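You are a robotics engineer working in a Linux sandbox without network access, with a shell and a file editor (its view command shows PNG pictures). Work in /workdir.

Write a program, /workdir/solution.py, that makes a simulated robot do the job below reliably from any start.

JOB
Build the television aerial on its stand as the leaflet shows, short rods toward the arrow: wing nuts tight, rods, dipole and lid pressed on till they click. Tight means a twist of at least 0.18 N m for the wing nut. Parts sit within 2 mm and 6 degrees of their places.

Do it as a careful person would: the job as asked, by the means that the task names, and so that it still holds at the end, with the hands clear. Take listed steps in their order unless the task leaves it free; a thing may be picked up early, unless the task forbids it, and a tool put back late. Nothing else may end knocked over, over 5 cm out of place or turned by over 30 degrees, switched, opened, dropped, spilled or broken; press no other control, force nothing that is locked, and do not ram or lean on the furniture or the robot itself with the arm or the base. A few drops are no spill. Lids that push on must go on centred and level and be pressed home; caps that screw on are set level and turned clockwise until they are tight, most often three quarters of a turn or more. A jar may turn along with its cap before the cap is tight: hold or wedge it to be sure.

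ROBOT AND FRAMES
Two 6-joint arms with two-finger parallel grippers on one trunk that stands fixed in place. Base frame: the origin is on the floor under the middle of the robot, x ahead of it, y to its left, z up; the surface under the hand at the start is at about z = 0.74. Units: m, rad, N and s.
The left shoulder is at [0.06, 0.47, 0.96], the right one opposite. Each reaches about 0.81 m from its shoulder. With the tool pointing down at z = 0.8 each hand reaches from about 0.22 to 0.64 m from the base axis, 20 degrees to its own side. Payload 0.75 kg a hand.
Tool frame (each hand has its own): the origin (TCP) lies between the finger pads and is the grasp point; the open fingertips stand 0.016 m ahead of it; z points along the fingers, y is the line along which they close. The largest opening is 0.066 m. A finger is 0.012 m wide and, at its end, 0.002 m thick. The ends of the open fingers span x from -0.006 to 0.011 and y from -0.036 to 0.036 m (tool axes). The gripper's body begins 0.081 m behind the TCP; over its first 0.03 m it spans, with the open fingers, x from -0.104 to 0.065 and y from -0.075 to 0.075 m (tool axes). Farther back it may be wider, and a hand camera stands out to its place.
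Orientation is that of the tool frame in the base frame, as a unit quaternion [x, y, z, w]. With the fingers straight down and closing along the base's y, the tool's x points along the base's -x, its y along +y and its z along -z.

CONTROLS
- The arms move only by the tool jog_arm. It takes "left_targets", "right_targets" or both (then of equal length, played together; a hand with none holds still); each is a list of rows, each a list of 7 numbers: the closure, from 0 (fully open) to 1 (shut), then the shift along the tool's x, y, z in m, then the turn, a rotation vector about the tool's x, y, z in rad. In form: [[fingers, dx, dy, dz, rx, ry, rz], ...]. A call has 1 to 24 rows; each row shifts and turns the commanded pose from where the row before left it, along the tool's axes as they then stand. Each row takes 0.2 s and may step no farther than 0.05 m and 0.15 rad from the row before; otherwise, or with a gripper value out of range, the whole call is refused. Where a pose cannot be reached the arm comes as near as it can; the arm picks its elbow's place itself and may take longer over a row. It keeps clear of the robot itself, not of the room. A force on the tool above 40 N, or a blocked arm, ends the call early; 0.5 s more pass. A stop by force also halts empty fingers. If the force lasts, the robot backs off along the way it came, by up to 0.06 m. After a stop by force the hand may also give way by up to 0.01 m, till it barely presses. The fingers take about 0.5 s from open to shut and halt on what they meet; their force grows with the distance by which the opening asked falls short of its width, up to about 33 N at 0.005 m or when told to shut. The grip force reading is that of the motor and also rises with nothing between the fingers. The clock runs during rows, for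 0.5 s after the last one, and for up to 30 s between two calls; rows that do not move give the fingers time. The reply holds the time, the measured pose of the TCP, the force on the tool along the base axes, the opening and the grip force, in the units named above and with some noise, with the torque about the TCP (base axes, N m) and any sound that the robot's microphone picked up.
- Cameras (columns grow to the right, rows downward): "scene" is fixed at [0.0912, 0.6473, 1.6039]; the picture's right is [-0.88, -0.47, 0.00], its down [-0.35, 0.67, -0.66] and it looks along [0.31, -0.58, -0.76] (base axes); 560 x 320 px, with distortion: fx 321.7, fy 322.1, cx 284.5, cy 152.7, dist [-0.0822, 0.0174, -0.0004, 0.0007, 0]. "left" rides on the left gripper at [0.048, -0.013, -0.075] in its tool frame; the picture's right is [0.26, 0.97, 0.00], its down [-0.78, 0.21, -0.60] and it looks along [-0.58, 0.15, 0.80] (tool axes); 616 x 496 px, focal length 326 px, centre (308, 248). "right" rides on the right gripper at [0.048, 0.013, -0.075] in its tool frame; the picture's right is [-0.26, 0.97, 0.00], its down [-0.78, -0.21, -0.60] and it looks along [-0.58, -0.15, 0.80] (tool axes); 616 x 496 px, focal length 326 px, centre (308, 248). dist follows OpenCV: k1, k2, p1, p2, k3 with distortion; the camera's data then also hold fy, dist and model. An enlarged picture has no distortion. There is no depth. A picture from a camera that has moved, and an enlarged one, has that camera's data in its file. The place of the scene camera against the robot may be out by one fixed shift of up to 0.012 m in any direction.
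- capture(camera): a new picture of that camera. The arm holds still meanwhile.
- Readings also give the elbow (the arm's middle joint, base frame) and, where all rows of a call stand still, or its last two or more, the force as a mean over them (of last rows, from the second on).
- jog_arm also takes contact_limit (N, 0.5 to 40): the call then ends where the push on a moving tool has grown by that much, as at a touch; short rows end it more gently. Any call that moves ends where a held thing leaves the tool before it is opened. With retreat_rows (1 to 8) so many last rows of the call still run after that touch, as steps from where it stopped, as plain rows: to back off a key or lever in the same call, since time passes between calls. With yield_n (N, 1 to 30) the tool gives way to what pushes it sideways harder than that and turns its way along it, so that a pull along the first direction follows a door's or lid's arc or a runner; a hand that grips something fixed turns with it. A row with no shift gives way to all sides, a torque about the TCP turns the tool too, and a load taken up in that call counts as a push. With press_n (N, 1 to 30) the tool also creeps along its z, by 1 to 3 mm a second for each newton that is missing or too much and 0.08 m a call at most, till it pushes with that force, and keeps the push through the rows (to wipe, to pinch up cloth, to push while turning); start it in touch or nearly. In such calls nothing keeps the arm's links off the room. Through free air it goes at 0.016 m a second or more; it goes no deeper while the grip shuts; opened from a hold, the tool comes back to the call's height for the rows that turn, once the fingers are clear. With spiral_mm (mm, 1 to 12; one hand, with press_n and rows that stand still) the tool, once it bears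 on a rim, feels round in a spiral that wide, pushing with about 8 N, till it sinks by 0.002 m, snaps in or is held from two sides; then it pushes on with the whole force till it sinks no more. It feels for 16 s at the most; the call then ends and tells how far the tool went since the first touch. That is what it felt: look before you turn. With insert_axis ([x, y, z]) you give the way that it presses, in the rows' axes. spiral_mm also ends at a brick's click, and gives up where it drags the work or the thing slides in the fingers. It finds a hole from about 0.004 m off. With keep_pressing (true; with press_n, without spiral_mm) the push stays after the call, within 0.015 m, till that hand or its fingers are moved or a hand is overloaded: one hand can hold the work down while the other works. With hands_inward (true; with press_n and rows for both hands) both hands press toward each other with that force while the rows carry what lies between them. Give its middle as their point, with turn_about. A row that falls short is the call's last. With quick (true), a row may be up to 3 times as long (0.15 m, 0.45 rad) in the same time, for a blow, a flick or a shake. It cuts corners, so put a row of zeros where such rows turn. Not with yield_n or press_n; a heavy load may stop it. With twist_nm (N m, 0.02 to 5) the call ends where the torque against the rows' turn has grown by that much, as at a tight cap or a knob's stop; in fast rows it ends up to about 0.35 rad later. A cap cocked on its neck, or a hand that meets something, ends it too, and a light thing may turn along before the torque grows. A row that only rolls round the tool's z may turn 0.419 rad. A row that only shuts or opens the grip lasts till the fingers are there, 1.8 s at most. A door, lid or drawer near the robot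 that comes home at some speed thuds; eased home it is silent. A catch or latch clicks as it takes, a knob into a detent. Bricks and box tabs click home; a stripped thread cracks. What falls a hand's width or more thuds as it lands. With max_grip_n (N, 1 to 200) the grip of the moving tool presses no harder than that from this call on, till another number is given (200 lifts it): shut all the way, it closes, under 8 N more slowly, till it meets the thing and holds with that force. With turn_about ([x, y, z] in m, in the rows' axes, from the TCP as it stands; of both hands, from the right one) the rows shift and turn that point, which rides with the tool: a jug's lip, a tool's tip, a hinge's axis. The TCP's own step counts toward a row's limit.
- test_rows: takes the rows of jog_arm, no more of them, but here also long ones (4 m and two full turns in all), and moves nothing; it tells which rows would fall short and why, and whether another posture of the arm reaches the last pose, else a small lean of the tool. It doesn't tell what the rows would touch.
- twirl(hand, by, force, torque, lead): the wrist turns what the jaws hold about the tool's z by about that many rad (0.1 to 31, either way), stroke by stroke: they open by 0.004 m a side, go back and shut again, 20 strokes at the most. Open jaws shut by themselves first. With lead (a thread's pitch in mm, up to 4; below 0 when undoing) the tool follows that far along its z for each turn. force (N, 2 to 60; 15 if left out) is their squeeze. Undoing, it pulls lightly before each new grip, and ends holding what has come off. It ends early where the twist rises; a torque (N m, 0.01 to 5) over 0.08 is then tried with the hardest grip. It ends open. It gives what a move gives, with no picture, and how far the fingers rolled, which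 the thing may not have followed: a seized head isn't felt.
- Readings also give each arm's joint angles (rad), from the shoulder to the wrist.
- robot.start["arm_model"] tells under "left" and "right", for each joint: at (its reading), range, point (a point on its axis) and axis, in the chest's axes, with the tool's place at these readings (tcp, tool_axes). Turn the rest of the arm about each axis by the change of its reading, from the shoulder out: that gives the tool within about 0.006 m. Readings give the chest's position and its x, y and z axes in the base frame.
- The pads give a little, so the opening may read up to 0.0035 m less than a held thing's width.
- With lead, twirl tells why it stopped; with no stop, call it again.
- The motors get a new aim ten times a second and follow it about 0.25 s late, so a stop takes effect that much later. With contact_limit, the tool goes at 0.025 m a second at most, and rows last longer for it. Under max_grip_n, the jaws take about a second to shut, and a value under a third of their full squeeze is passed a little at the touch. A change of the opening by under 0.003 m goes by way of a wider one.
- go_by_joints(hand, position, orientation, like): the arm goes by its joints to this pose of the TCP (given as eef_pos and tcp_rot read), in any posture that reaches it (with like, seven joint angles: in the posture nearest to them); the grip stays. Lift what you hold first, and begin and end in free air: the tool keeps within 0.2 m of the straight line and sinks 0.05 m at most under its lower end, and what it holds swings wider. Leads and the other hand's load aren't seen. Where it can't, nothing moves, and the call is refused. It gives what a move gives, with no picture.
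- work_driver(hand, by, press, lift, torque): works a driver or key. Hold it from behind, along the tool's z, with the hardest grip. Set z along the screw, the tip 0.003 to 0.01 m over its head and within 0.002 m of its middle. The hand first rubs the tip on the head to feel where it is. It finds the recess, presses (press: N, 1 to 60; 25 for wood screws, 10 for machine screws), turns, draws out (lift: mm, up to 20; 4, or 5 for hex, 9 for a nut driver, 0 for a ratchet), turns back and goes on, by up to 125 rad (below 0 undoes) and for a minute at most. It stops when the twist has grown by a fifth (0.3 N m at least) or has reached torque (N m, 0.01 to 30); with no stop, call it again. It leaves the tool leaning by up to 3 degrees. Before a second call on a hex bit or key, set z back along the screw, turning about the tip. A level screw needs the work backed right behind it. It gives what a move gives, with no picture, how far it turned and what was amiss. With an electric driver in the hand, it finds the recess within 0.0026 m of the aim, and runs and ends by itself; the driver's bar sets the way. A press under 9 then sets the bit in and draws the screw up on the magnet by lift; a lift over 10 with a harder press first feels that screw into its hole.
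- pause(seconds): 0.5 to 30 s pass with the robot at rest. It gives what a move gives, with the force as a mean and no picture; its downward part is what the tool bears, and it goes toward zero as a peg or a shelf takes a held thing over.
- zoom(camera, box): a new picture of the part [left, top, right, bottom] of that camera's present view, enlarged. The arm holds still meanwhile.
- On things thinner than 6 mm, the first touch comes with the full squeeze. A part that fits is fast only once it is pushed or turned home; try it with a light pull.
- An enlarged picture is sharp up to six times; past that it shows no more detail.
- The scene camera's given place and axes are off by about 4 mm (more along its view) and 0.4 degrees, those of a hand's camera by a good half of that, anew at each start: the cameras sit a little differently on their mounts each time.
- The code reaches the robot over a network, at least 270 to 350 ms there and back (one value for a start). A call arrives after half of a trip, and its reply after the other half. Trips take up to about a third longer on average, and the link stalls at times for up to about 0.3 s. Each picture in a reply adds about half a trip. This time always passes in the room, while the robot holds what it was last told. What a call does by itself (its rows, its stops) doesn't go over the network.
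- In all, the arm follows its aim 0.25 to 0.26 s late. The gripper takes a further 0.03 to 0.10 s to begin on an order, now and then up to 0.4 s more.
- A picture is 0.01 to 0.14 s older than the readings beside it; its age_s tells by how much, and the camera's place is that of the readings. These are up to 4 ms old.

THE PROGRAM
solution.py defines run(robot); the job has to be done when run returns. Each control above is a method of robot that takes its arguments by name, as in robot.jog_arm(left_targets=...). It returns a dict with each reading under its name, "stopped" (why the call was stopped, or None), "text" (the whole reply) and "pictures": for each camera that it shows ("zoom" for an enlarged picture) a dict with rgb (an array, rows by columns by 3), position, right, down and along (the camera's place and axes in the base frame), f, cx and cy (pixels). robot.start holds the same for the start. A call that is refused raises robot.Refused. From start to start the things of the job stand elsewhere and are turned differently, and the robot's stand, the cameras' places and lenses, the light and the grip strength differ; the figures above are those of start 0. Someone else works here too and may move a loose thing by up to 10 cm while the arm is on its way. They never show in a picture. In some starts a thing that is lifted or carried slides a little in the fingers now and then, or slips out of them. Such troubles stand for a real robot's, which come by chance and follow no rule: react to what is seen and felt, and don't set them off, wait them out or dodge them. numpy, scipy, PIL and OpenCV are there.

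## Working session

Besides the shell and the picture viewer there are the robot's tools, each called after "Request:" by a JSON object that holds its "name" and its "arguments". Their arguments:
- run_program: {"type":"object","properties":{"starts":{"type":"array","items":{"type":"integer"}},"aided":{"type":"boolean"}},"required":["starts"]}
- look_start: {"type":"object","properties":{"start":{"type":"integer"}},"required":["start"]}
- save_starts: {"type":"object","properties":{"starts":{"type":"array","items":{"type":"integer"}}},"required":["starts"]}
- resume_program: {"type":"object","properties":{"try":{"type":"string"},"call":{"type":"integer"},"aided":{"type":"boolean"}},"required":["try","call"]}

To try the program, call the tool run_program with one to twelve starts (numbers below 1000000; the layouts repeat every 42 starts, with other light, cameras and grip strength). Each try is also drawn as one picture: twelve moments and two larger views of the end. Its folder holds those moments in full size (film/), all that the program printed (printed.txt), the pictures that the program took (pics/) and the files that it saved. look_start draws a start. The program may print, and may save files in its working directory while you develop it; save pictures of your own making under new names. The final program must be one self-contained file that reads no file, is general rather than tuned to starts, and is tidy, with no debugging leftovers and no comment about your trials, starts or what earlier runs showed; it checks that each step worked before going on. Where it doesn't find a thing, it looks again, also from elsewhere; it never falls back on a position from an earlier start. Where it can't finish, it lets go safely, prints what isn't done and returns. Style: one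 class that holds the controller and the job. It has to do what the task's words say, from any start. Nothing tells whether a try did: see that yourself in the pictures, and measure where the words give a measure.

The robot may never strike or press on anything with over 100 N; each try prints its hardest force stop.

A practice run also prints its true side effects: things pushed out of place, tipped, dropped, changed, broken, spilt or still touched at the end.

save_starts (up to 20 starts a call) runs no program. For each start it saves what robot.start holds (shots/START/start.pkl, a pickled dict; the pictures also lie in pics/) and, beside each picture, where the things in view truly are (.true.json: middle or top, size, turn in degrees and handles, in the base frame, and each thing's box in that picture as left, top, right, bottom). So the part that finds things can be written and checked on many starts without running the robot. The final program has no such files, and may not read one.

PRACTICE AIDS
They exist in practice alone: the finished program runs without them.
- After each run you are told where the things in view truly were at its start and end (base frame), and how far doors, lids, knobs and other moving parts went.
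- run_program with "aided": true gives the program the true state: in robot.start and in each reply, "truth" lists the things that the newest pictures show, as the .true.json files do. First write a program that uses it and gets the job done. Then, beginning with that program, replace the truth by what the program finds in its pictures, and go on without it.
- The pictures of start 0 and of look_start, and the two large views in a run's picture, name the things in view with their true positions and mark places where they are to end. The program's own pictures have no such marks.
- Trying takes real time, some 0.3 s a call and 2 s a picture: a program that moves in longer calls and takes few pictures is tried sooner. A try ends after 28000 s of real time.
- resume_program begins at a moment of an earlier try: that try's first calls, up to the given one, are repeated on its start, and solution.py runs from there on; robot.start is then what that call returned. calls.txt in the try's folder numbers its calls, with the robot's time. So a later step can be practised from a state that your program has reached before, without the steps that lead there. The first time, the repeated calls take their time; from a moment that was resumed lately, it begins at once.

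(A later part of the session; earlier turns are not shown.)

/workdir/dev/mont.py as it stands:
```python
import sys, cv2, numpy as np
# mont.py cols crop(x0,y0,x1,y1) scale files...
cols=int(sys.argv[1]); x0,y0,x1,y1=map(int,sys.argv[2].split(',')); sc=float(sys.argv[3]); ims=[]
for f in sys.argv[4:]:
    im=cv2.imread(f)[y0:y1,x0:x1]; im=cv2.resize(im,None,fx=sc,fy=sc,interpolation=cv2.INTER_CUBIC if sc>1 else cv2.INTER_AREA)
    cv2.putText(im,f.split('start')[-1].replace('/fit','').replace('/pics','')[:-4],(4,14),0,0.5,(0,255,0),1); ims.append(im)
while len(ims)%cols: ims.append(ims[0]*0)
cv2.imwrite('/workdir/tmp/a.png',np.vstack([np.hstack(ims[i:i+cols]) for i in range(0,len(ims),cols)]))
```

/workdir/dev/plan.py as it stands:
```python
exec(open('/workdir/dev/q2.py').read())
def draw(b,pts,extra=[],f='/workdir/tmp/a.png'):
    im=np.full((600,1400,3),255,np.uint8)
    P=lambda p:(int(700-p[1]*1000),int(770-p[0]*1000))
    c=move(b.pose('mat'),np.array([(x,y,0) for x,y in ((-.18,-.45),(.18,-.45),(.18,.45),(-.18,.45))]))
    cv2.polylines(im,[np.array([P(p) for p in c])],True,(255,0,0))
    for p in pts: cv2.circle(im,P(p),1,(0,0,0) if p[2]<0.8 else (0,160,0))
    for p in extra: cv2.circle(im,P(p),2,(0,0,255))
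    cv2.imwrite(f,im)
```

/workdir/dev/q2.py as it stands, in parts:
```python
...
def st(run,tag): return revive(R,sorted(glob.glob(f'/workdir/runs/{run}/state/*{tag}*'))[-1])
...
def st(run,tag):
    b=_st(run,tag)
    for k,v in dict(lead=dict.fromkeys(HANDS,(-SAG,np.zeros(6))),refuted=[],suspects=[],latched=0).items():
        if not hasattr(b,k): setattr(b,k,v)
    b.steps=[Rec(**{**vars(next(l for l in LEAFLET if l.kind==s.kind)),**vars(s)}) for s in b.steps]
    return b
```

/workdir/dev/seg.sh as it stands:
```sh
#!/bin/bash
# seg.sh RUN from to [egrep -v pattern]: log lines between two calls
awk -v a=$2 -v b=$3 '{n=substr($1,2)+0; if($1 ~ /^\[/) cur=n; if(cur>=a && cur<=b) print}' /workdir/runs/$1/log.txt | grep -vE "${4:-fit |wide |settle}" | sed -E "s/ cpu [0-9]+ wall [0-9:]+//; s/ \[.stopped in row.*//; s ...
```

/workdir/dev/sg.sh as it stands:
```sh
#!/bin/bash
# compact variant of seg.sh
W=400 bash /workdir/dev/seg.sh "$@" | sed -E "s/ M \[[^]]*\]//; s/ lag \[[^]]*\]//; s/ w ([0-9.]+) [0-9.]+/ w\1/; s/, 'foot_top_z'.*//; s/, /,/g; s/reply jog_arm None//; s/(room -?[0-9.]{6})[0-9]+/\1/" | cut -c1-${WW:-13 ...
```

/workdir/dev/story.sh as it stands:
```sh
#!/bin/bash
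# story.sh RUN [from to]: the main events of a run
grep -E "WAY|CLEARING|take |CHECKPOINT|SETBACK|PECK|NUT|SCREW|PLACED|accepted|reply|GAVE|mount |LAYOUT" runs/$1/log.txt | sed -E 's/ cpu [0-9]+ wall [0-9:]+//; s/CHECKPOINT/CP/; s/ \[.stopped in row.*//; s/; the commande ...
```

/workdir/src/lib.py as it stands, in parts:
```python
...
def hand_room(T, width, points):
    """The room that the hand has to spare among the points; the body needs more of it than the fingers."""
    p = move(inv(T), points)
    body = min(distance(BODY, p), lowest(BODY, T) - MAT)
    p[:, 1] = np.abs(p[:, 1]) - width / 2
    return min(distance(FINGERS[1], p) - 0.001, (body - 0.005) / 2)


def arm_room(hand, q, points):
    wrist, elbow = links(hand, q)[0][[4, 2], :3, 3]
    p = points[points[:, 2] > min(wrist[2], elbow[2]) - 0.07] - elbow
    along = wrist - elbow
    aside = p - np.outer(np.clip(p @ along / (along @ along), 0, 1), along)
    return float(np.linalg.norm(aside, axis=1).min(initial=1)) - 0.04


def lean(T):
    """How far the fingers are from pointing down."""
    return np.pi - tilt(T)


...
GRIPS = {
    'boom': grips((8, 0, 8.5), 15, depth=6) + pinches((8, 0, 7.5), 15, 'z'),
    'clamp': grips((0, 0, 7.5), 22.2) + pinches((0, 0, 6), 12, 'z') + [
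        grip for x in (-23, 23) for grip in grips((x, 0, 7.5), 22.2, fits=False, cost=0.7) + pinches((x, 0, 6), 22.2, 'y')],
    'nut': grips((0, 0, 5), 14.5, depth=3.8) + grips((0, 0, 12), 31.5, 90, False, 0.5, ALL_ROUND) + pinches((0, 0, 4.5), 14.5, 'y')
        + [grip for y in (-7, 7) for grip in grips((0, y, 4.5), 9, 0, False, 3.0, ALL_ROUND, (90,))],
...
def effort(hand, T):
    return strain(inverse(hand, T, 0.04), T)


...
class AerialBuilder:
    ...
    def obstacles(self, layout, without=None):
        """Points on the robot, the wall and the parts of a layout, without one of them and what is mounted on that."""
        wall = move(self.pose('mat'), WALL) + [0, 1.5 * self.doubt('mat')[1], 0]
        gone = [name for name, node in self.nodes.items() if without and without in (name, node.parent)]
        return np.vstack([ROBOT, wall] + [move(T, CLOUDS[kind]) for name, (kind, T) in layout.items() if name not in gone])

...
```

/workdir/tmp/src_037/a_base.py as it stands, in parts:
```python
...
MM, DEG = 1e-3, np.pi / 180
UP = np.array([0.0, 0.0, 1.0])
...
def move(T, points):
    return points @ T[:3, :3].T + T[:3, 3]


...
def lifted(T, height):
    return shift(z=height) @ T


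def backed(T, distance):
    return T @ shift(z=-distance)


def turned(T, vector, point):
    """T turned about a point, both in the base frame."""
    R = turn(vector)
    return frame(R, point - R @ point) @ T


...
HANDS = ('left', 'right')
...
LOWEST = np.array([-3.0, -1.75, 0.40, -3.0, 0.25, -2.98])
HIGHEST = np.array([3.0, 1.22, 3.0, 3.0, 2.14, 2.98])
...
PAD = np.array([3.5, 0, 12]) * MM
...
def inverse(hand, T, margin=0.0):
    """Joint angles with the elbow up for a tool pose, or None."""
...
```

View /workdir/tmp/a.png

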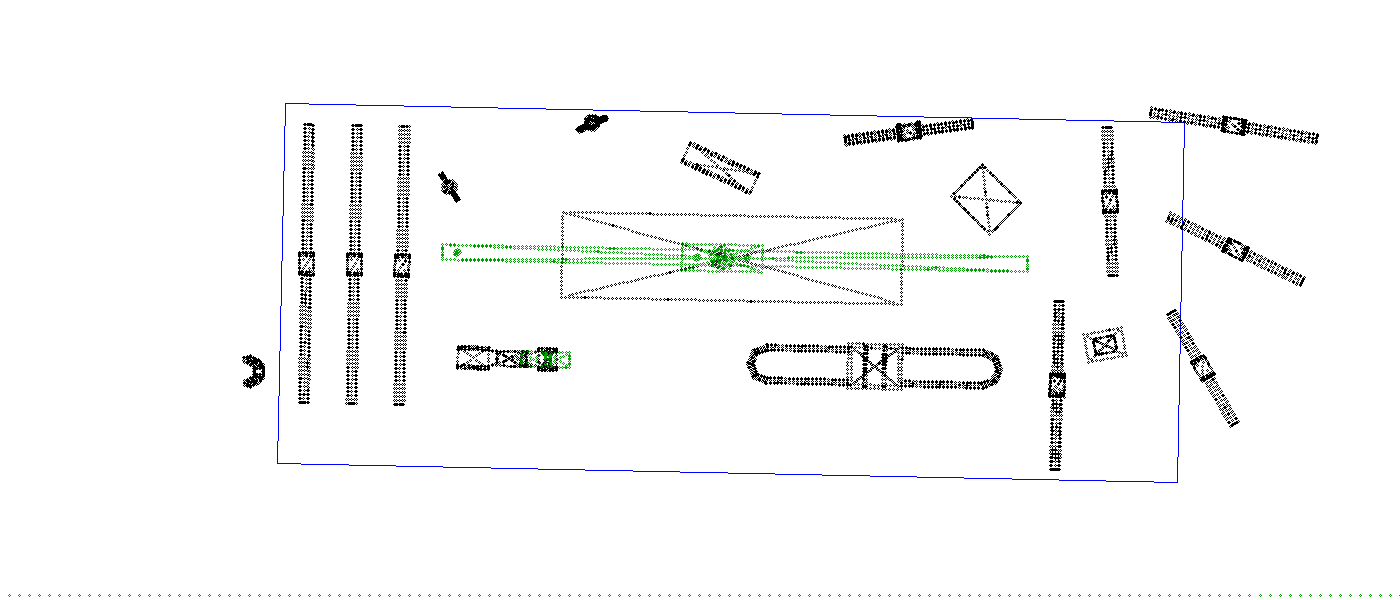

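```bash
cd /workdir; cat > tmp/c1.py <<'E'
exec(open('/workdir/dev/plan.py').read())
b=st('037_start0','survey'); name,taken='clamp','boom'
step, layout = b.step(), b.layout(); kind, T = layout[name]
now=b.obstacles(layout,name)
for hand in HANDS:
  for g in GRIPS[kind]:
    for tw in (0,10,-10,24,-24):
        U=turned(T@g.G,tw*DEG*UP,move(T@g.G,PAD))
        if lean(U)>53*DEG: continue
        q=inverse(hand,U,0.04); q0=inverse(hand,U,-0.3)
        if q0 is not None and tw in(0,-24,24) and abs(move(g.G,PAD)[0])<0.001: print(hand,tw,round(lean(U)/DEG),q0.round(2),round(effort(hand,U),1),[round(hand_room(backed(U,k),0.036,now)*1e3) for k in (0,.02,.045)], round(arm_room(hand,q0,now)*1e3), inverse(hand, lifted(U, 0.008), 0.02) is not None)
print(LOWEST,HIGHEST)
E
python3 tmp/c1.py; sed -n 130,217p src/a_base.py
```

```text
right 0 48 [0.58 1.13 0.92 0.9  0.51 1.9 ] 2.8 [-8, -7, 3] 79 True
right -24 48 [0.69 1.06 1.07 0.04 0.18 3.07] inf [-9, -9, -10] 47 False
right 0 40 [0.6  1.17 0.75 0.54 0.66 2.26] 3.3 [-9, -8, 0] 74 True
right -24 40 [0.69 1.1  0.91 0.   0.44 3.11] inf [-9, -9, -9] 44 False
right 0 32 [0.62 1.3  0.43 0.31 0.93 2.49] inf [-9, -8, -1] 196 False
right -24 32 [ 0.69  1.2   0.65 -0.01  0.74  3.12] inf [-9, -7, -9] 192 False
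right -24 32 [ 0.69  1.24  0.55 -0.01  0.8  -0.03] inf [-9, -7, -6] 193 False
right 0 40 [ 0.6   1.19  0.7   0.52  0.69 -0.85] inf [-9, -7, 0] 73 True
right -24 40 [ 0.69  1.12  0.86  0.    0.47 -0.03] 2.4 [-9, -8, -9] 44 True
right 0 48 [ 0.58  1.14  0.88  0.86  0.53 -1.2 ] 2.9 [-7, -7, 3] 78 True
right -24 48 [ 0.69  1.07  1.04  0.03  0.2  -0.06] inf [-9, -9, -10] 46 False
[-3.   -1.75  0.4  -3.    0.25 -2.98] [3.   1.22 3.   3.   2.14 2.98]
    return frame(R, point - R @ point) @ T


# ---------------------------------------------------------------- the arms
HANDS = ('left', 'right')
OTHER = {'left': 'right', 'right': 'left'}
SIDE = {'left': 1.0, 'right': -1.0}
SHOULDER = {hand: np.array([0.06, 0.47 * side, 0.96]) for hand, side in SIDE.items()}
LOWEST = np.array([-3.0, -1.75, 0.40, -3.0, 0.25, -2.98])
HIGHEST = np.array([3.0, 1.22, 3.0, 3.0, 2.14, 2.98])
LINKS = ((0, 0, 0), (0, 0, 0), (0.0595, 0, 0.3), (0, 0, 0.2), (0, 0, 0.1), (0, 0, 0.1998))
MASSES = (0.0, 0.8, 0.35, 0.4, 0.1, 0.6)
MASS_PLACES = np.array([(0, 0, 0), (0.02, 0, 0.2), (0, 0, 0.1), (0, 0, 0.05), (0, 0, 0.05), (0, 0, -0.075)])
OPENING = 0.066
PAD = np.array([3.5, 0, 12]) * MM


def links(hand, q):
    """The frame of each link in the base frame, the tool's last, and the joints' axes."""
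    T, frames, axes = frame(None, SHOULDER[hand]), [], []
    for i, link in enumerate(LINKS):
        rolls = i in (0, 3, 5)
        T = T @ frame(rz(-SIDE[hand] * q[i]) if rolls else ry(q[i]), link)
        frames.append(T)
        axes.append(-SIDE[hand] * T[:3, 2] if rolls else T[:3, 1])
    return np.array(frames), np.array(axes)


def forward(hand, q):
    return links(hand, q)[0][-1]


def jacobian(hand, q):
    """The tool's nudge for a turn of each joint."""
    frames, axes = links(hand, q)
    R = frames[-1, :3, :3]
    return np.hstack([np.cross(axes, frames[-1, :3, 3] - frames[:, :3, 3]) @ R, axes @ R]).T


def gravity_load(hand, q):
    frames, axes = links(hand, q)
    places = np.einsum('kij,kj->ki', frames[:, :3, :3], MASS_PLACES) + frames[:, :3, 3]
    moments = [(np.array(MASSES[i:]) @ (places[i:] - frames[i, :3, 3])) for i in range(6)]
    return (np.cross(moments, -9.8 * UP) * axes).sum(1)


def within_range(q, margin):
    return (q >= LOWEST + margin).all() and (q <= HIGHEST - margin).all()


def inverse(hand, T, margin=0.0):
    """Joint angles with the elbow up for a tool pose, or None."""
    x, y, z = T[:3, 3] - 0.1998 * T[:3, 2] - SHOULDER[hand]
    upper, bend = math.hypot(0.0595, 0.3), math.atan2(0.0595, 0.3)
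    cosine = (x * x + y * y + z * z - upper ** 2 - 0.09) / (0.6 * upper)
    if abs(cosine) > 1:
        return None
    waist, elbow = math.atan2(y, x), math.acos(cosine)
    shoulder = math.atan2(math.hypot(x, y), z) - math.atan2(0.3 * math.sin(elbow), upper + 0.3 * cosine) - bend
    M, s = (rz(waist) @ ry(shoulder + elbow + bend)).T @ T[:3, :3], -SIDE[hand]
    q = np.array([s * waist, shoulder, elbow + bend, s * math.atan2(M[1, 2], M[0, 2]), tilt(M), s * math.atan2(M[2, 1], -M[2, 0])])
    return q if within_range(q, margin) else None


def read_pose(reply, hand):
    return frame(Rotation.from_quat(reply[hand + '_tcp_rot']).as_matrix(), reply[hand + '_eef_pos'])


def joints_at(hand, q, T):
    """The joint angles near q that give the tool pose T."""
    for _ in range(2):
        q = q + np.linalg.lstsq(jacobian(hand, q), offset(forward(hand, q), T), rcond=1e-3)[0]
    return q


def read_joints(reply, hand):
    """Joint angles from the coarse joint readings, made finer by the tool's pose."""
    q = np.delete(np.array(reply[hand + '_joint angles'], float), 2)
    weight = 1 / np.array([1e-4, 1e-4, 1e-4, 8e-4, 8e-4, 8e-4])
    J = jacobian(hand, q) * weight[:, None]
    return q + np.linalg.solve(J.T @ J + np.eye(6) / 8e-4 ** 2, J.T @ (weight * offset(forward(hand, q), read_pose(reply, hand))))


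def camera_pose(picture):
    u, _, v = np.linalg.svd(np.array([picture['right'], picture['down'], picture['along']], float).T)
    return frame(u @ v, picture['position'])
```

```bash
cd /workdir; WW=150 bash dev/sg.sh 037_start10 129 185 "spot|settle|travel|wide|^.[0-9]*.   fit (stand|refl|red|yel)" | head -70; cat dev/pv.py
```

```text
[129] fit clamp ok score 0.76 odd 6.4 share 1.00 away [0.4 -0. 2.1 0.3 -0.2 0.1]
[129] take clamp left change [-0.2 0.3 0.3 0.3 0.1 0.] opening 0.039 lean 32 False
[131] fit clamp ok score 0.71 odd 1.3 share 1.00 away [0.6 -0.1 0.2 0.4 -0.2 -0.]
[135] grasp error [-1.2 1.8 -0.9 -0.3 -0.3 -0.5]
[138] gripped F [0.4,-0.1,0.4] w0.0218 tool [580.4 94.4 765.8]
[140] fit clamp ok score 0.76 odd 1.7 share 1.00 away [-1.1 0.1 -0.5 1. -0.5 0.9]
[141] reply jog_arm stopped in row 9 (left hand): the held thing left the tool
[141] SETBACK RuntimeError('the hand was stopped on its way') 
[145] fit clamp ok score 0.54 odd 3.8 share 1.00 away [-2.3 -3.8 -4.3 -12.6 9.3 -2.1]
[145] fit clamp ok score 0.52 odd 4.3 share 1.00 away [-0.8 -0.2 -3.9 0.3 4.6 -1.]
[145] accepted clamp 0.76 [623.3 98.1 723.2] yaw 99.2 up [-11.2 18.2] 1 low 709
[145] fit clamp ok score 0.62 odd 2.5 share 1.00 away [0.3 -0.3 -6.2 -9.6 -0.1 -0.1]
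[145] fit clamp ok score 0.69 odd 4.0 share 1.00 away [0.1 1.1 -2.1 0.8 -0.1 0.1]
[145] accepted clamp 0.78 [621.2 104.1 737.1] yaw 102.3 up [-23.1 -0.5] 1 low 730
[145] fit clamp ok score 0.56 odd 3.1 share 1.00 away [1.9 3.4 -3.7 12. -7.8 -1.8]
[145] fit clamp ok score 0.50 odd 1.9 share 1.00 away [0.4 0.3 -2.3 -0.2 -3.4 -0.9]
[145] accepted clamp 0.74 [620.6 99.3 725.2] yaw -80.3 up [-11.1 16.2] 1 low 712
[149] fit clamp ok score 0.65 odd 0.0 share 1.00 away [-0.2 -0.1 -0.2 -0.2 0.6 0.]
[149] fit clamp ok score 0.59 odd 1.1 share 1.00 away [-0.7 0.5 -0.6 -0.1 -0.8 0.2]
[149] fit clamp ok score 0.61 odd 3.4 share 1.00 away [0.5 0.5 0.7 -0.3 -0.3 0.]
[149] fit clamp ok score 0.76 odd 2.8 share 1.00 away [0.4 0.8 0.1 0.7 0.2 -0.1]
[149] accepted clamp 1.92 [614.9 105.2 760.9] yaw 77.1 up [1.2 -0.] 3 low 748
[153] WAY boom left 3.5 direct (0,0)
[153] CLEARING clamp left (10,0)
[156] fit clamp ok score 0.52 odd 0.5 share 1.00 away [1. 0.3 -0.1 -0.1 0. -0.3]
[156] fit nut 1 ok score 0.41 odd 5.0 share 1.00 away [0.9 0.6 0.8 -0.5 0.3 0.3]
[156] take clamp left change [-1.3 -0.3 0.3 0.3 0.1 -0.2] opening 0.04 lean 30 False
[158] fit clamp ok score 0.50 odd 0.7 share 1.00 away [0.4 -0.4 -0.2 -0.2 0.1 -0.]
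[160] grasp error [0.6 -0.1 -0. -0.3 0.1 -0.1]
[163] gripped F [-4.8,3.0,1.4] w0.0218 tool [607.6 129.3 765.7]
[165] fit clamp ok score 0.48 odd 1.2 share 1.00 away [0.9 0.3 -0.5 0. -0.1 -1.1]
[168] fit clamp ok score 0.52 odd 0.8 share 1.00 away [-0.2 -0. 0.1 0. -0. 0.]
[168] SET DOWN clamp True False [571.7 292.6 786.] yaw -110.0 up [28.6 49.6] lean 61
[171] relaxed F [-4.6,4.6,0.1] w0.0218 tool [573.6 283.1 811.8]
[181] fit clamp ok score 0.64 odd 0.0 share 1.00 away [0. 0.2 0.1 1.1 0. -0.]
[181] fit clamp ok score 0.59 odd 0.2 share 1.00 away [0. 0. -0.9 -0. -0. 0.]
[181] accepted clamp 0.4 [500.9 483.1 746.6] yaw 178.9 up [-0.9 1.] 1 low 746
[185] WAY boom left 3.6 direct (0,0)
# pv.py RUN cols scale crop call...: montage of the raw pictures at calls (fit overlay if there is one)
import sys,glob,os,subprocess
run='/workdir/runs/'+sys.argv[1]
caps=[int(l.split()[0]) for l in open(run+'/trace.txt') if l.split()[1]=='capture']
files=[f for f in sorted(glob.glob(run+'/pics/*.png'), key=lambda f:int(os.path.basename(f).split('_')[0])) if not os.path.basename(f).startswith('000_')]
P=dict(zip(caps,files)); out=[]
for c in map(int,sys.argv[5:]):
    c=min(P,key=lambda k:abs(k-c)); f=f'{run}/fit/{c:04d}.jpg'; out.append(f if os.path.exists(f) else P[c])
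if os.path.exists('/workdir/tmp/a.png'): os.remove('/workdir/tmp/a.png')
subprocess.run(['python3','/workdir/dev/mont.py',sys.argv[2],sys.argv[4],sys.argv[3],*out],cwd='/workdir')
```

```bash
cd /workdir; cat src/e_spot.py
```

```text
# ---------------------------------------------------------------- telling the parts in a picture
def rest_poses(kind):
    """The ways in which a part can lie on a level surface (z = 0), upright first."""
    poses = [grounded(kind, np.eye(3))]
    for R in {'stand': (), 'boom': (), 'dipole': (ry(1.5), rx(3.1))}.get(kind, (rx(1.5), rx(-1.5), ry(1.5), ry(-1.5), ry(0.8), ry(-0.8), rx(3.1))):
        T = resting(kind, R)
        twins = [T[2, :3]] + [T[2, :3] * [-1, -1, 1]] * (kind != 'bracket')
        if T[2] @ np.append(np.array(MIDDLES[kind]) * MM, 1) < 0.03 and all(U[2, :3] @ up < 0.98 for U in poses for up in twins):
            poses.append(T)
    return poses


def mark(colour, size, count=1, point=None):
    """How a part catches the eye: by a patch of that colour and size (mm), at its middle or at a point."""
    return Rec(colour=colour, size=size * MM, count=count, point=point)


MARKS = {'stand': mark('white', 30, point=(122, 0, 8.5)), 'dipole': mark('white', 45), 'lid': mark('orange', 45), 'clamp': mark('brass', 30),
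         'boom': mark('long', 15), 'balun': mark('green', 30), **{colour: mark(colour, 17, 2) for colour in ('red', 'yellow', 'green')},
         'bracket': mark('black', 35), 'reflector': mark('black', 17, 3), 'nut': mark('busy', 18, 3)}
FAMILIES = [('lid',), ('dipole', 'stand'), ('red',), ('yellow', 'clamp'), ('green', 'balun'), ('reflector', 'bracket'), ('boom',), ('nut',)]
SURVEY = ((0.4, 0.05), (0.57, 0.1), (0.38, 0.28), (0.58, 0.32), (0.4, 0.52), (0.6, 0.52))
TELLING = {**SHAPES, 'boom': assemble(boom_shape(0.05))}
BOOM_TWINS = [frame(rz(a), (x * MM, 0, 0)) for x, a in ((55, 0), (-55, 0), (0, np.pi), (26, np.pi), (55, np.pi), (-55, np.pi))]
LABEL, LABEL_SIZE = np.array([-0.161, 0.405]), np.array([0.036, 0.09])
RESTS = {kind: rest_poses(kind) for kind in MARKS}
HUES = {'red': (-20, 11), 'orange': (11, 33), 'yellow': (31, 68), 'green': (80, 165), 'blue': (192, 232)}


@cached(18)
def colour_map(view, colour):
    """From 0 to 1, how far each pixel is of a colour, or busy with corners."""
    hue, saturation, value = cv2.split(cv2.cvtColor(view.rgb.astype(np.float32) / 255, cv2.COLOR_RGB2HSV))
    if colour == 'busy':
        level = np.sqrt(np.maximum(cv2.cornerMinEigenVal(cv2.GaussianBlur(value, (0, 0), 0.7), 7), 0)) / 0.05
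    elif colour == 'silver':
        level = cv2.dilate(np.minimum((value - 0.35) / 0.15, (0.4 - saturation) / 0.1), np.ones((3, 3), np.uint8))
    elif colour == 'brass':
        level = np.maximum(colour_map(view, 'yellow'), (view.rgb[..., 0] - 175.0) / 30)
    elif colour == 'white':
        level = np.minimum((value - 0.45) / 0.35, (0.4 - saturation) / 0.15)
    elif colour == 'black':
        level = np.minimum((0.66 - value) / 0.18, np.where(np.abs(hue - 212) < 25, (0.3 - saturation) / 0.1, (0.16 - saturation * value) / 0.06))
    else:
        low, high = HUES[colour]
        level = np.minimum((saturation - 0.2) / 0.15, (value - 0.1) / 0.1) * ((hue - low) % 360 < high - low)
    return level.clip(0, 1).astype(np.float32)


def silhouette(view, bodies, grow=2):
    """Which pixels some shapes cover."""
    mask = np.zeros(view.rgb.shape[:2], np.uint8)
    for shape, C in bodies:
        for solid in shape.solids:
            corners = move(C, solid.corners)
            if corners[:, 2].max() > 0.01:
                corners[:, 2] = np.maximum(corners[:, 2], 0.01)
                cv2.fillConvexPoly(mask, cv2.convexHull(np.rint(project(view, corners)).astype(np.int32)), 1)
    return cv2.dilate(mask, np.ones((2 * grow + 1,) * 2, np.uint8)) > 0


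def on_plane(view, camera, uv, height):
    """Where the rays through pixels meet a level plane."""
    rays = np.c_[(np.reshape(uv, (-1, 2)) - view.c) / view.f, np.ones(np.size(uv) // 2)] @ camera[:3, :3].T
    return camera[:3, 3] + rays * (height - camera[2, 3]) / np.minimum(rays[:, 2:], -0.05)


def mat_view(view, C):
    """A view that shows only the mat, which lies about at C, in white; or None."""
    blue = (colour_map(view, 'blue') > 0.5) & ~silhouette(view, view.fingers)
    rows, columns = np.nonzero(cv2.morphologyEx(blue.astype(np.uint8), cv2.MORPH_OPEN, np.ones((3, 3), np.uint8)))
    uv = np.c_[columns, rows]
    uv = uv[(np.abs(on_plane(view, inv(C), uv, 0)[:, :2]) < MAT_SIZE / 2 + 0.05).all(1)]
    if len(uv) < 3000:
        return None
    image = cv2.fillConvexPoly(np.zeros(view.rgb.shape, np.uint8), cv2.convexHull(uv.astype(np.int32)), (255, 255, 255))
    return Rec(**{**vars(view), 'rgb': image})


def within_reach(points):
    return (points[:, 0] > 0.2) & (np.min([np.linalg.norm(points[:, :2] - SHOULDER[hand][:2], axis=1) for hand in HANDS], 0) < 0.8)


def patches(view, camera, kind, free):
    """The clearest patches like a part's mark in the free area of a picture: strength, place in the picture and on the table."""
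    mark = MARKS[kind]
    if mark.colour == 'long':
        lines = cv2.createLineSegmentDetector().detect(cv2.cvtColor(view.rgb, cv2.COLOR_RGB2GRAY))[0]
        lines = np.zeros((0, 2, 2)) if lines is None else lines.reshape(-1, 2, 2).clip(0, view.size - 1)
        found = [(norm(b - a) / 300, (a + b) / 2) for a, b in lines if free[tuple(((a + b) / 2).astype(int)[::-1])]]
    else:
        sigma, level = 0.3 * mark.size * view.f / (camera[2, 3] - MAT), colour_map(view, mark.colour)
        around = cv2.blur(level * np.maximum(free, np.float32(0.3)), (int(8 * sigma) | 1,) * 2)
        found = peaks(cv2.GaussianBlur(level * free, (0, 0), sigma) - around, 60)
    spots = [Rec(value=value, view=view, uv=uv, place=on_plane(view, camera, uv, MAT + 0.015)[0]) for value, uv in found if value > 0.15]
    return [spot for k, spot in enumerate(spots)
            if within_reach(spot.place[None])[0] and all(norm(spot.place - other.place) > 0.015 for other in spots[:k])]


def bearings(view, camera, uv, radius, free):
    """The three directions on the table in which most edges run around a pixel."""
    (x0, y0), (x1, y1) = np.maximum(uv - radius, 0).astype(int), (uv + radius + 1).astype(int)
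    gx, gy = [g[y0:y1, x0:x1].sum(2) * free[y0:y1, x0:x1] for g in slopes(view, 1.5)]
    sizes = np.hypot(gx, gy)
    votes = np.bincount((np.arctan2(gx, -gy) / DEG % 180).astype(int).ravel() % 180, (sizes / (sizes + 30)).ravel() ** 2, 180)
    votes = np.convolve(np.tile(votes, 3), [1, 2, 3, 4, 3, 2, 1], 'same')[170:370].astype(np.float32)
    angles = [(k - 9.5) * DEG for _, (k, _) in peaks(cv2.dilate(votes[None], np.ones((1, 1))), 12) if 10 <= k < 190][:3]
    ways = [np.diff(on_plane(view, camera, [uv, uv + [np.cos(a), np.sin(a)]], MAT), axis=0)[0] for a in angles]
    return [math.atan2(y, x) for x, y, _ in ways]


def guesses(spot, camera, kind, free):
    """The poses worth trying for a part at a spot."""
    mark, view = MARKS[kind], spot.view
    yaws = bearings(view, camera, spot.uv, (0.012 if kind == 'boom' else 0.055) * view.f / (camera[2, 3] - MAT), free)
    yaws = np.arange(6) * np.pi / 12 if kind == 'nut' else yaws[:1 if kind == 'boom' else 3]
    poses = []
    for rest in RESTS[kind]:
        point = move(rest, np.array(mark.point or MIDDLES[kind]) * MM)
        place = on_plane(view, camera, spot.uv, MAT + point[2])[0]
        quarters = (0, 2) if kind == 'boom' else (0, 1) if tilt(rest) < 0.1 and kind not in ('stand', 'bracket') else range(4)
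        poses += [frame(rz(yaw + k * np.pi / 2), place) @ shift(x) @ shift(*-point) @ rest
                  for yaw in yaws for k in quarters for x in (np.arange(-0.28, 0.29, 0.025) if kind == 'boom' else (0,))]
    return poses


def likeness(view, kind, C):
    """From 0 to 1, how well the colours of a picture agree with a part at C."""
    colour, solids = MARKS[kind].colour, SHAPES[kind].solids
    area = lambda chosen, grow=0: silhouette(view, [(Rec(solids=chosen), C)], grow) & view.free
    body, tubes = (solids[:3], solids[3:]) if kind in ROD_LENGTHS else (solids, [])
    inside, around = area(body), area(body, 8) & ~area(body, 3)
    if inside.sum() < 10 or around.sum() < 10:
        return 0.5
    if colour in ('white', 'long', 'busy'):
        agreement = [2 - 2.2 * sum(colour_map(view, hue)[inside].mean() for hue in HUES)]
    else:
        contrast = colour_map(view, colour)[inside].mean() - colour_map(view, 'yellow' if colour == 'brass' else colour)[around].mean()
        agreement = [(3 if kind == 'balun' else 2.2) * contrast]
    agreement += [2.5 * colour_map(view, 'silver')[mask].mean() - 0.3 for mask in (area([tube]) for tube in tubes) if mask.sum() > 30]
    return float(np.clip(min(agreement), 0, 1))


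def lying_doubt(kind, T, sideways):
    """The covariance of a part that lies about at T, give or take some mm sideways. A small foot may lean on the mat's edge."""
    A, leaning = adjoint(frame(T[:3, :3])), 9 if kind in SMALL or kind in ROD_LENGTHS else 3
    return A @ np.diag(spread(sideways, sideways, 5, leaning, leaning, 5) ** 2) @ A.T


def matches(view, camera, kind, poses, blockers):
    """The poses (base frame) of the best upright and the best other fit of a part near any of the given ones."""
    eye, shape, ranked = inv(camera), TELLING[kind], []
    point, shrink = np.array(MARKS[kind].point or MIDDLES[kind]) * MM, 2 if kind in ('nut', 'boom') else 3
    cells = int(np.ceil((0.008 + 0.35 * MARKS[kind].size) * view.f / (camera[2, 3] - MAT) / shrink))
    for T in poses:
        for value, cell in peaks(slide(view, shape, eye @ T, cells, shrink), 1):
            middle = move(T, point)
            moved = on_plane(view, camera, project(view, move(eye, middle)) + (cell - cells) * shrink, middle[2])[0] - middle
            ranked.append((value, shift(*moved) @ T))
    ranked = [T for _, T in sorted(ranked, key=lambda item: -item[0])]
    best = []
    for starts in ([T for T in ranked if tilt(T) < 0.1], [T for T in ranked if tilt(T) >= 0.1]):
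        fits = []
        for T in starts[:4]:
            found = fit(view, shape, eye @ T, eye @ T, lying_doubt(kind, T, 8), 7, overlapping(view, shape, eye @ T, blockers))
            if found and found.score > 0.2:
                fits.append((found.score * likeness(view, kind, found.C) - 0.004 * found.odd, camera @ found.C))
        best += sorted(fits, key=lambda item: -item[0])[:1]
    return [T for value, T in best if value > max(0.18, 0.85 * best[0][0])]
```

```bash
cd /workdir; bash dev/story.sh 037_start1 480 860 | cut -c1-130 | grep -v "reply" | head -70
```

```text
[490] NUT nut 2 2.8 False
[512] NUT nut 2 0.9 False
[546] NUT nut 2 -0.2 False
[601] NUT nut 2 0.4 False
[617] SETBACK RuntimeError('the boom is not where it was') 
[624] SCREW nut 2 right cost 2.6 room 2.3 lean 20
[629] NUT nut 2 -1.0 False
[643] NUT nut 2 -0.4 True
[644] CP done nut 2 t 1582.8
[644] WAY nut 1 left 2.5 direct (14, 0)
[649] take nut 1 left change [-0.2 -0.4  0.   0.3  0.   0.2] opening 0.029 lean 24 False
[657] mount nut 1 left cost 0.5 ['boom', 'stand', 'clamp', 'nut 2']
[662] CP hover nut 1 t 1626.6
[670] PECK nut 1 [ 1.65 -4.72] [ 0.6 -5.8  2.8  0.1  0.2  0.2] False 0.0
[684] PECK nut 1 [0. 0.] [ 1.  -1.1  0.2  1.2 -1.5  0.1] False 3.0
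[689] CP set nut 1 t 1660.0
[689] SCREW nut 1 left cost 2.1 room 2.2 lean 20
[691] NUT nut 1 6.5 False
[735] NUT nut 1 0.4 False
[749] NUT nut 1 0.4 False
[763] NUT nut 1 0.6 True
[764] CP done nut 1 t 1821.8
[764] WAY bracket left 0.7 direct (0, 0)
[767] take bracket left change [-0.2 -0.1 -0.2  0.1 -0.   0.3] opening 0.029 lean 0 False
[775] mount bracket left cost 0.0 ['boom']
[780] CP hover bracket t 1859.1
[788] PECK bracket [0. 0.] [-0.   1.4  0.7 -0.4  0.4  0.2] False 0.0
[793] CP set bracket t 1875.4
[794] PLACED bracket True [-0.5  0.3 -0.7 -0.1 -0.1  0.1] False 0
[795] CP done bracket t 1875.4
[795] SETBACK RuntimeError('there is no way to take the nut 3') 
[799] accepted nut 3 0.71 [596.5  41.3 745.8] yaw 111.1 up [ 0.3 -0.5] 1 low 746
[806] SETBACK RuntimeError('there is no way to take the nut 3') 
[810] accepted nut 3 0.64 [595.8  41.1 746. ] yaw 111.2 up [ 0.9 -0.8] 1 low 746
[821] SETBACK RuntimeError('there is no way to take the nut 3') 
[828] accepted nut 3 0.58 [600.6  40.  737.1] yaw 104.5 up [-9.3  2.8] 1 low 736
[835] SETBACK RuntimeError('there is no way to take the nut 3') 
[842] accepted nut 3 0.68 [596.7  41.5 746.3] yaw 111.4 up [-0.4 -0. ] 1 low 746
[844] SETBACK RuntimeError('there is no way to take the nut 3') 
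[849] accepted nut 3 0.65 [597.8  41.9 743.4] yaw 108.4 up [ -1.5 -10.7] 1 low 742
[856] SETBACK RuntimeError('there is no way to take the nut 3') 
[856] GAVE UP nut
```

```bash
cd /workdir; bash dev/story.sh 037_start1 0 490 | cut -c1-130 | grep -E "WAY|CLEAR|LAYOUT|CP|SCREW|NUT|take|SETB" | head -60;  grep -A20 LAYOUT runs/037_start1/log.txt | grep -E "nut|stand"
```

```text
[133] LAYOUT ['reflector 3'] 
[133] CP survey t 470.5
[133] WAY boom left 4.6 direct (0, 0)
[133] CLEARING lid right (0, 0)
[135] take lid right change [-0.  -0.5  0.1  0.4  0.1  0.2] opening 0.058 lean 0 False
[150] WAY boom left 4.6 direct (0, 0)
[150] CLEARING clamp left (0, 0)
[153] take clamp left change [-1.8 -2.4  0.2 -0.2  0.1 -0. ] opening 0.036 lean 0 False
[170] WAY boom left 4.6 direct (0, 0)
[170] CLEARING balun right (24, 0)
[175] take balun right change [ 2.6 -9.6 12.5 17.6 -2.6  2.2] opening 0.037 lean 27 False
[175] WAY boom left 4.6 direct (0, 0)
[175] CLEARING balun right (10, 0)
[190] WAY boom left 4.6 direct (0, 0)
[190] CLEARING balun right (0, 0)
[192] take balun right change [-1.3 -0.  -0.5 -0.1 -0.2 -0.2] opening 0.03 lean 24 False
[208] WAY boom left 4.6 direct (0, 0)
[208] CLEARING nut 2 left (-14, 0)
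[213] take nut 2 left change [-1.2 -0.   0.  -0.3 -0.2 -0.4] opening 0.029 lean 32 False
[229] WAY boom left 4.6 direct (0, 0)
[233] take boom left change [-0.9  0.3 -0.2  1.5 -0.   0.1] opening 0.029 lean 32 False
[252] CP hover boom t 836.8
[283] CP set boom t 874.1
[285] CP done boom t 874.1
[285] WAY clamp left 3.2 direct (0, 0)
[287] take clamp left change [-0.4 -0.5 -1.1 -0.6  0.9 -0.3] opening 0.036 lean 32 False
[299] CP hover clamp t 909.9
[369] CP set clamp t 992.2
[371] CP done clamp t 992.2
[371] WAY nut 2 left 2.3 direct (0, 0)
[374] take nut 2 left change [ 0.9  0.5  0.9 -0.4  0.1  0.7] opening 0.029 lean 32 False
[392] CP hover nut 2 t 1046.9
[460] CP set nut 2 t 1124.0
[460] SCREW nut 2 right cost 3.5 room 2.2 lean 25
[465] NUT nut 2 6.0 False
[490] NUT nut 2 2.8 False
    stand [514.8  14.1 747.7] yaw -90.1 up [-0.1 -0. ] 
    nut 1 [588.7 256.1 746.9] yaw 62.0 up [-0.7  0.2] 
    nut 2 [637.7 118.4 747. ] yaw -12.5 up [-0.2 -0.2] 
    nut 3 [596.6  42.2 746.8] yaw 111.4 up [-0.2  0.2] 
```

```bash
cd /workdir; bash dev/story.sh 037_start2 1230 1540 | cut -c1-130 | head -50; WW=140 bash dev/sg.sh 037_start2 1255 1310 "spot|travel|wide|vantages|fit (stand|refl|nut|clamp|lid|dip)" | head -60
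```

```text
[1231] CP set red 2 t 2291.6
[1232] PLACED red 2 True [-0.  -0.5 -0.1 -1.4  0.9 -0.2] False 1
[1238]    reply jog_arm None ['heard: snap']
[1243] CP done red 2 t 2311.2
[1243] WAY red 1 right 5.9 staged (0, 0)
[1248] take red 1 right change [ 0.5  0.4 -0.2  1.   0.5  0.3] opening 0.028 lean 24 False
[1264] WAY red 1 left 0.5 direct (0, 0)
[1269] take red 1 left change [ 0.6 -0.3 -0.4 -0.8 -0.1  0. ] opening 0.028 lean 17 False
[1278] mount red 1 left cost 0.3 ['boom', 'stand', 'clamp', 'nut 3']
[1283] CP hover red 1 t 2407.8
[1292] PECK red 1 [0. 0.] [-1.9 -1.9  8.7 -0.5 -0.8 -0.1] False 0.0
[1304] PECK red 1 [0. 0.] [-1.1 -0.8  9.  -1.3  0.2 -0.1] False 0.0
[1321] PECK red 1 [-1.2  0. ] [-2.5  1.3 -0.3 -1.1 -0.5  0.1] False 9.4
[1335] PECK red 1 [1.2 0. ] [ 0.7 -1.6  8.4  1.4 -0.  -0.1] False 0.9
[1349] PECK red 1 [ 0.  -1.2] [-1.6 -2.8  9.1 -0.2 -0.   0.1] False 0.2
[1362] PECK red 1 [0.  1.2] [-0.3  0.2  9.  -0.6 -0.5 -0.1] False 0.3
[1374] PECK red 1 [-2.4  0. ] [-3.1 -1.4  9.1 -1.1  0.3  0.2] False 0.1
[1385] PECK red 1 [2.4 0. ] [ 2.5 -1.3  9.1  0.4 -0.4 -0. ] False 0.4
[1390] SETBACK RuntimeError('the red 1 does not go on') 
[1404] accepted red 1 0.39 [299.9 114.3 743.2] yaw 32.8 up [ 4.  -0.7] 1 low 742
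[1404] WAY red 1 left 0.5 direct (0, 0)
[1406] take red 1 left change [ 0.5 -0.7  0.2  0.  -0.1 -2.2] opening 0.028 lean 16 False
[1414] mount red 1 left cost 1.0 ['boom', 'stand', 'clamp', 'nut 3']
[1419] CP hover red 1 t 2586.2
[1427] PECK red 1 [0. 0.] [ 0.7  0.9  9.  -0.   0.1 -0.1] False 0.0
[1441] PECK red 1 [0. 0.] [ 2.6  2.1  8.4  0.4  0.1 -0.1] False 0.0
[1455] PECK red 1 [-1.2  0. ] [ 0.5 -0.3  7.3  0.8  0.9 -0.3] False 0.8
[1469] PECK red 1 [1.2 0. ] [3.2 2.9 7.5 0.9 0.4 0.1] False 0.1
[1486] PECK red 1 [ 0.  -1.2] [ 2.5 -1.5 -1.3  0.7  1.3  0.3] False 8.8
[1499] PECK red 1 [0.  1.2] [ 0.5  2.4  7.9  0.1 -0.2 -0.3] False 0.0
[1511] PECK red 1 [-2.4  0. ] [-0.7  1.9  8.3 -0.1  1.4 -0.3] False 0.0
[1524] PECK red 1 [2.4 0. ] [ 4.   1.5  8.4  1.4 -0.4  0.1] False 0.0
[1529] SETBACK RuntimeError('the red 1 does not go on') 
[1256] fit red 1 ok score 0.69 odd 5.2 share 0.64 away [-0.7 1.8 -0.2 -1.1 3.9 0.4]
[1259] fit red 1 ok score 0.56 odd 1.2 share 0.64 away [-0.2 0.1 0.1 0.2 0.1 0.1]
[1259] SET DOWN red 1 True True [279.3 14.4 747.] yaw 0.5 up [0. 0.] lean 25
[1262] relaxed F [-0.8,-0.1,4.8] w0.013 tool [278.7 5.2 772.]
[1264] WAY red 1 left 0.5 direct (0,0)
[1269] fit red 1 ok score 0.67 odd 0.8 share 1.00 away [0.9 -0.7 -0.6 -1.7 -0.3 0.1]
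[1269] take red 1 left change [0.6 -0.3 -0.4 -0.8 -0.1 0.] opening 0.028 lean 17 False
[1271] fit red 1 ok score 0.64 odd 1.1 share 1.00 away [-0. 0. 0.5 -0.3 -0.4 0.]
[1272] settle [1.4 -1.1 0.7] [0.1 0.3 -0.1]
[1273] settle [1.2 0.9 0.7] [-0.1 -0.2 -0.2]
[1274] settle [-0.1 0.1 1.] [-0.3 0. -0.2]
[1275] grasp error [-1.9 -0.6 -0.2 0.4 -0.2 0.2]
[1276] gripped F [-1.2,4.9,1.8] w0.0131 tool [281.7 23.8 775.2]
[1278] fit red 1 ok score 0.59 odd 0.7 share 0.78 away [-0.1 -0.4 0.2 2. 0.5 0.3]
[1278] in hand 2 deeper 0.9
[1278] mount red 1 left cost 0.3 ['boom','stand','clamp','nut 3']
[1281] fit red 1 ok score 0.52 odd 2.3 share 0.78 away [-0.1 0. 0.1 0.1 1.2 0.]
[1281] fit boom+ ok score 0.48 odd 0.3 share 0.83 away [0.3 0.2 -0.2 0.1 -0.1 0.1]
[1281] fit boom ok score 0.60 odd 1.8 share 0.45 away [-0.3 0. 0.5 -0. 0. 0.]
[1281] doubt [0.4 0.2 0.4 0.3 1.1 0.2]
[1283] fit red 1 ok score 0.52 odd 1.2 share 0.77 away [-0.2 -0.1 0.1 -0.2 0.9 0.]
[1283] fit boom+ ok score 0.60 odd 0.8 share 0.71 away [0.1 0.2 -0.1 -0.1 -0.1 -0.]
[1283] fit boom ok score 0.74 odd 1.1 share 0.39 away [-0.1 0.2 0.2 -0. -0. -0.]
[1283] doubt [0.4 0.2 0.3 0.3 1. 0.1] lean 18 room 0.0029 in hand [-0.6 -0.8 0.8 1.9 2.4 0.4]
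[1283] CHECKPOINT hover red 1 t 2407.8
[1283] in hand 3 deeper 1.4
[1283] settle [-0.5 1.2 -1.4] [0.7 -0.1 -0.3]
[1284] settle [1.5 3.4 -1.2] [0.7 -0.3 0.3]
[1285] settle [0.8 0.2 -2.2] [-0.2 -0.4 0.1]
[1286] settle [0.1 0.6 -3.4] [-0.2 -0.5 -0.1]
[1288] lower [0.5 -0.7 12.3 -0.6 -0.8 -0.2] F [-4.4,5.5,-0.2] w0.0131 tool [454.7 56.1 878.8]
[1289] lower [-1.6 -2. 9.1 -0.5 -0.6 0.2] F [-4.1,6.5,1.9] w0.0131 tool [456.1 54.1 875.6]
[1290] lower [-1. -1.4 9. -0.3 -0.9 -0.] F [-3.2,4.4,2.4] w0.0131 tool [455.6 54.5 875.6]
[1291] lower [-1. -1.2 8.8 -0.3 -1. -0.1] F [-1.3,1.3,6.0] w0.0131 tool [455.4 54.5 875.4]
[1292] lower [-1.9 -1.9 8.7 -0.5 -0.8 -0.1] F [0.2,0.0,10.4] w0.0131 tool [456. 53.8 875.2]
[1292] PECK red 1 [0. 0.] [-1.9 -1.9 8.7 -0.5 -0.8 -0.1] False 0.0
[1293] TRUTH {'long director rod',[0.464,0.055,0.859],89.0,5
[1294] relaxed F [-0.9,0.0,0.6] w0.0131 tool [455.8 53.3 875.6]
[1297] fit red 1 ok score 0.53 odd 0.7 share 0.78 away [-0.2 0.1 0.1 0.1 1. 0.2]
[1297] fit boom+ ok score 0.60 odd 1.2 share 0.62 away [0.1 -0. -0.5 -0. -0.2 0.]
[1297] fit boom ok score 0.81 odd 0.4 share 0.29 away [-0.1 0.1 0.1 -0. -0.1 -0.]
[1297] in hand 4 deeper 1.6
[1297] settle [-2.3 -3.9 2.8] [0.6 0.2 0.2]
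[1298] settle [2.7 1. 2.4] [0.8 -0. 0.5]
[1299] settle [0.3 1. 0.5] [0.5 -1.1 0.1]
[1300] settle [-0.1 0.3 0.1] [0.3 -1.2 -0.]
[1301] lower [-0.4 0.5 9.5 -0.9 0.2 -0.] F [-3.4,5.5,-0.4] w0.0131 tool [453.4 55.3 875.8]
[1302] lower [-0.5 0.3 9.3 -1.1 0.1 -0.1] F [-5.2,6.3,2.6] w0.0131 tool [453.6 55.1 875.6]
[1303] lower [-0.6 -0. 9.2 -1.2 0.1 -0.] F [-4.0,5.4,5.1] w0.0131 tool [453.8 55. 875.5]
[1304] lower [-1.1 -0.8 9. -1.3 0.2 -0.1] F [-6.1,6.4,7.8] w0.0131 tool [454.5 54.6 875.3]
[1304] PECK red 1 [0. 0.] [-1.1 -0.8 9. -1.3 0.2 -0.1] False 0.0
[1305] TRUTH {'long director rod',[0.463,0.056,0.859],89.0,5
[1306] relaxed F [0.5,-0.6,0.0] w0.0131 tool [455.3 53.6 875.7]
[1309] fit red 1 ok score 0.53 odd 0.3 share 0.75 away [-0.2 -0. -0. -0.1 0.4 0.1]
[1309] fit boom+ ok score 0.56 odd 1.4 share 0.66 away [-0.1 -0.1 -0.5 0. -0.2 0.]
[1309] fit boom ok score 0.77 odd 0.3 share 0.29 away [-0.1 -0. 0.1 -0. -0. 0.]
[1309] in hand 4 deeper 1.6
[1309] settle [-2.6 -3.9 -3.4] [0.2 0.1 0.6]
[1310] settle [1.6 3.1 -1.3] [0.8 -0.6 0.]
```

```bash
cd /workdir; python3 dev/pv.py 037_start2 2 1.3 0,0,616,496 1283 1297; grep -E "TRUTH|PECK" runs/037_start2/log.txt | awk '{n=substr($1,2)+0; if(n>=1290 && n<=1530) print}' | sed -E "s/'name': '[a-z ]*', 'centre': //; s/, 'foot.*//" | grep -vE "0\.19[0-9], 0.85" | cut -c1-100 | paste - - | sed -E 's/\s+/ /g' | cut -c1-160
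```

```text
[1292] PECK red 1 [0. 0.] [-1.9 -1.9 8.7 -0.5 -0.8 -0.1] False 0.0 [1293] TRUTH {[0.464, 0.055, 0.859], 'yaw': 89.0, 'tilt': 5
[1304] PECK red 1 [0. 0.] [-1.1 -0.8 9. -1.3 0.2 -0.1] False 0.0 [1305] TRUTH {[0.463, 0.056, 0.859], 'yaw': 89.0, 'tilt': 5
[1321] PECK red 1 [-1.2 0. ] [-2.5 1.3 -0.3 -1.1 -0.5 0.1] False 9.4 [1322] TRUTH {[0.46, 0.055, 0.85], 'yaw': 89.0, 'tilt': 5
[1335] PECK red 1 [1.2 0. ] [ 0.7 -1.6 8.4 1.4 -0. -0.1] False 0.9 [1336] TRUTH {[0.464, 0.057, 0.858], 'yaw': 89.0, 'tilt': 5
[1349] PECK red 1 [ 0. -1.2] [-1.6 -2.8 9.1 -0.2 -0. 0.1] False 0.2 [1350] TRUTH {[0.465, 0.055, 0.859], 'yaw': 89.0, 'tilt': 6
[1362] PECK red 1 [0. 1.2] [-0.3 0.2 9. -0.6 -0.5 -0.1] False 0.3 [1363] TRUTH {[0.462, 0.057, 0.859], 'yaw': 89.0, 'tilt': 7
[1374] PECK red 1 [-2.4 0. ] [-3.1 -1.4 9.1 -1.1 0.3 0.2] False 0.1 [1375] TRUTH {[0.464, 0.054, 0.859], 'yaw': 89.0, 'tilt': 7
[1385] PECK red 1 [2.4 0. ] [ 2.5 -1.3 9.1 0.4 -0.4 -0. ] False 0.4 [1386] TRUTH {[0.464, 0.06, 0.859], 'yaw': 89.0, 'tilt': 7
[1427] PECK red 1 [0. 0.] [ 0.7 0.9 9. -0. 0.1 -0.1] False 0.0 [1428] TRUTH {[0.463, 0.056, 0.858], 'yaw': 89.0, 'tilt': 4
[1441] PECK red 1 [0. 0.] [ 2.6 2.1 8.4 0.4 0.1 -0.1] False 0.0 [1442] TRUTH {[0.464, 0.054, 0.859], 'yaw': 89.0, 'tilt': 5
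[1455] PECK red 1 [-1.2 0. ] [ 0.5 -0.3 7.3 0.8 0.9 -0.3] False 0.8 [1456] TRUTH {[0.461, 0.056, 0.858], 'yaw': 89.0, 'tilt': 6
[1469] PECK red 1 [1.2 0. ] [3.2 2.9 7.5 0.9 0.4 0.1] False 0.1 [1470] TRUTH {[0.465, 0.054, 0.859], 'yaw': 89.0, 'tilt': 6
[1486] PECK red 1 [ 0. -1.2] [ 2.5 -1.5 -1.3 0.7 1.3 0.3] False 8.8 [1487] TRUTH {[0.46, 0.055, 0.85], 'yaw': 89.0, 'tilt': 7
[1499] PECK red 1 [0. 1.2] [ 0.5 2.4 7.9 0.1 -0.2 -0.3] False 0.0 [1500] TRUTH {[0.465, 0.056, 0.859], 'yaw': 89.0, 'tilt': 5
[1511] PECK red 1 [-2.4 0. ] [-0.7 1.9 8.3 -0.1 1.4 -0.3] False 0.0 [1512] TRUTH {[0.465, 0.058, 0.859], 'yaw': 89.0, 'tilt': 7
[1524] PECK red 1 [2.4 0. ] [ 4. 1.5 8.4 1.4 -0.4 0.1] False 0.0 [1525] TRUTH {[0.464, 0.053, 0.859], 'yaw': 89.0, 'tilt': 7
```

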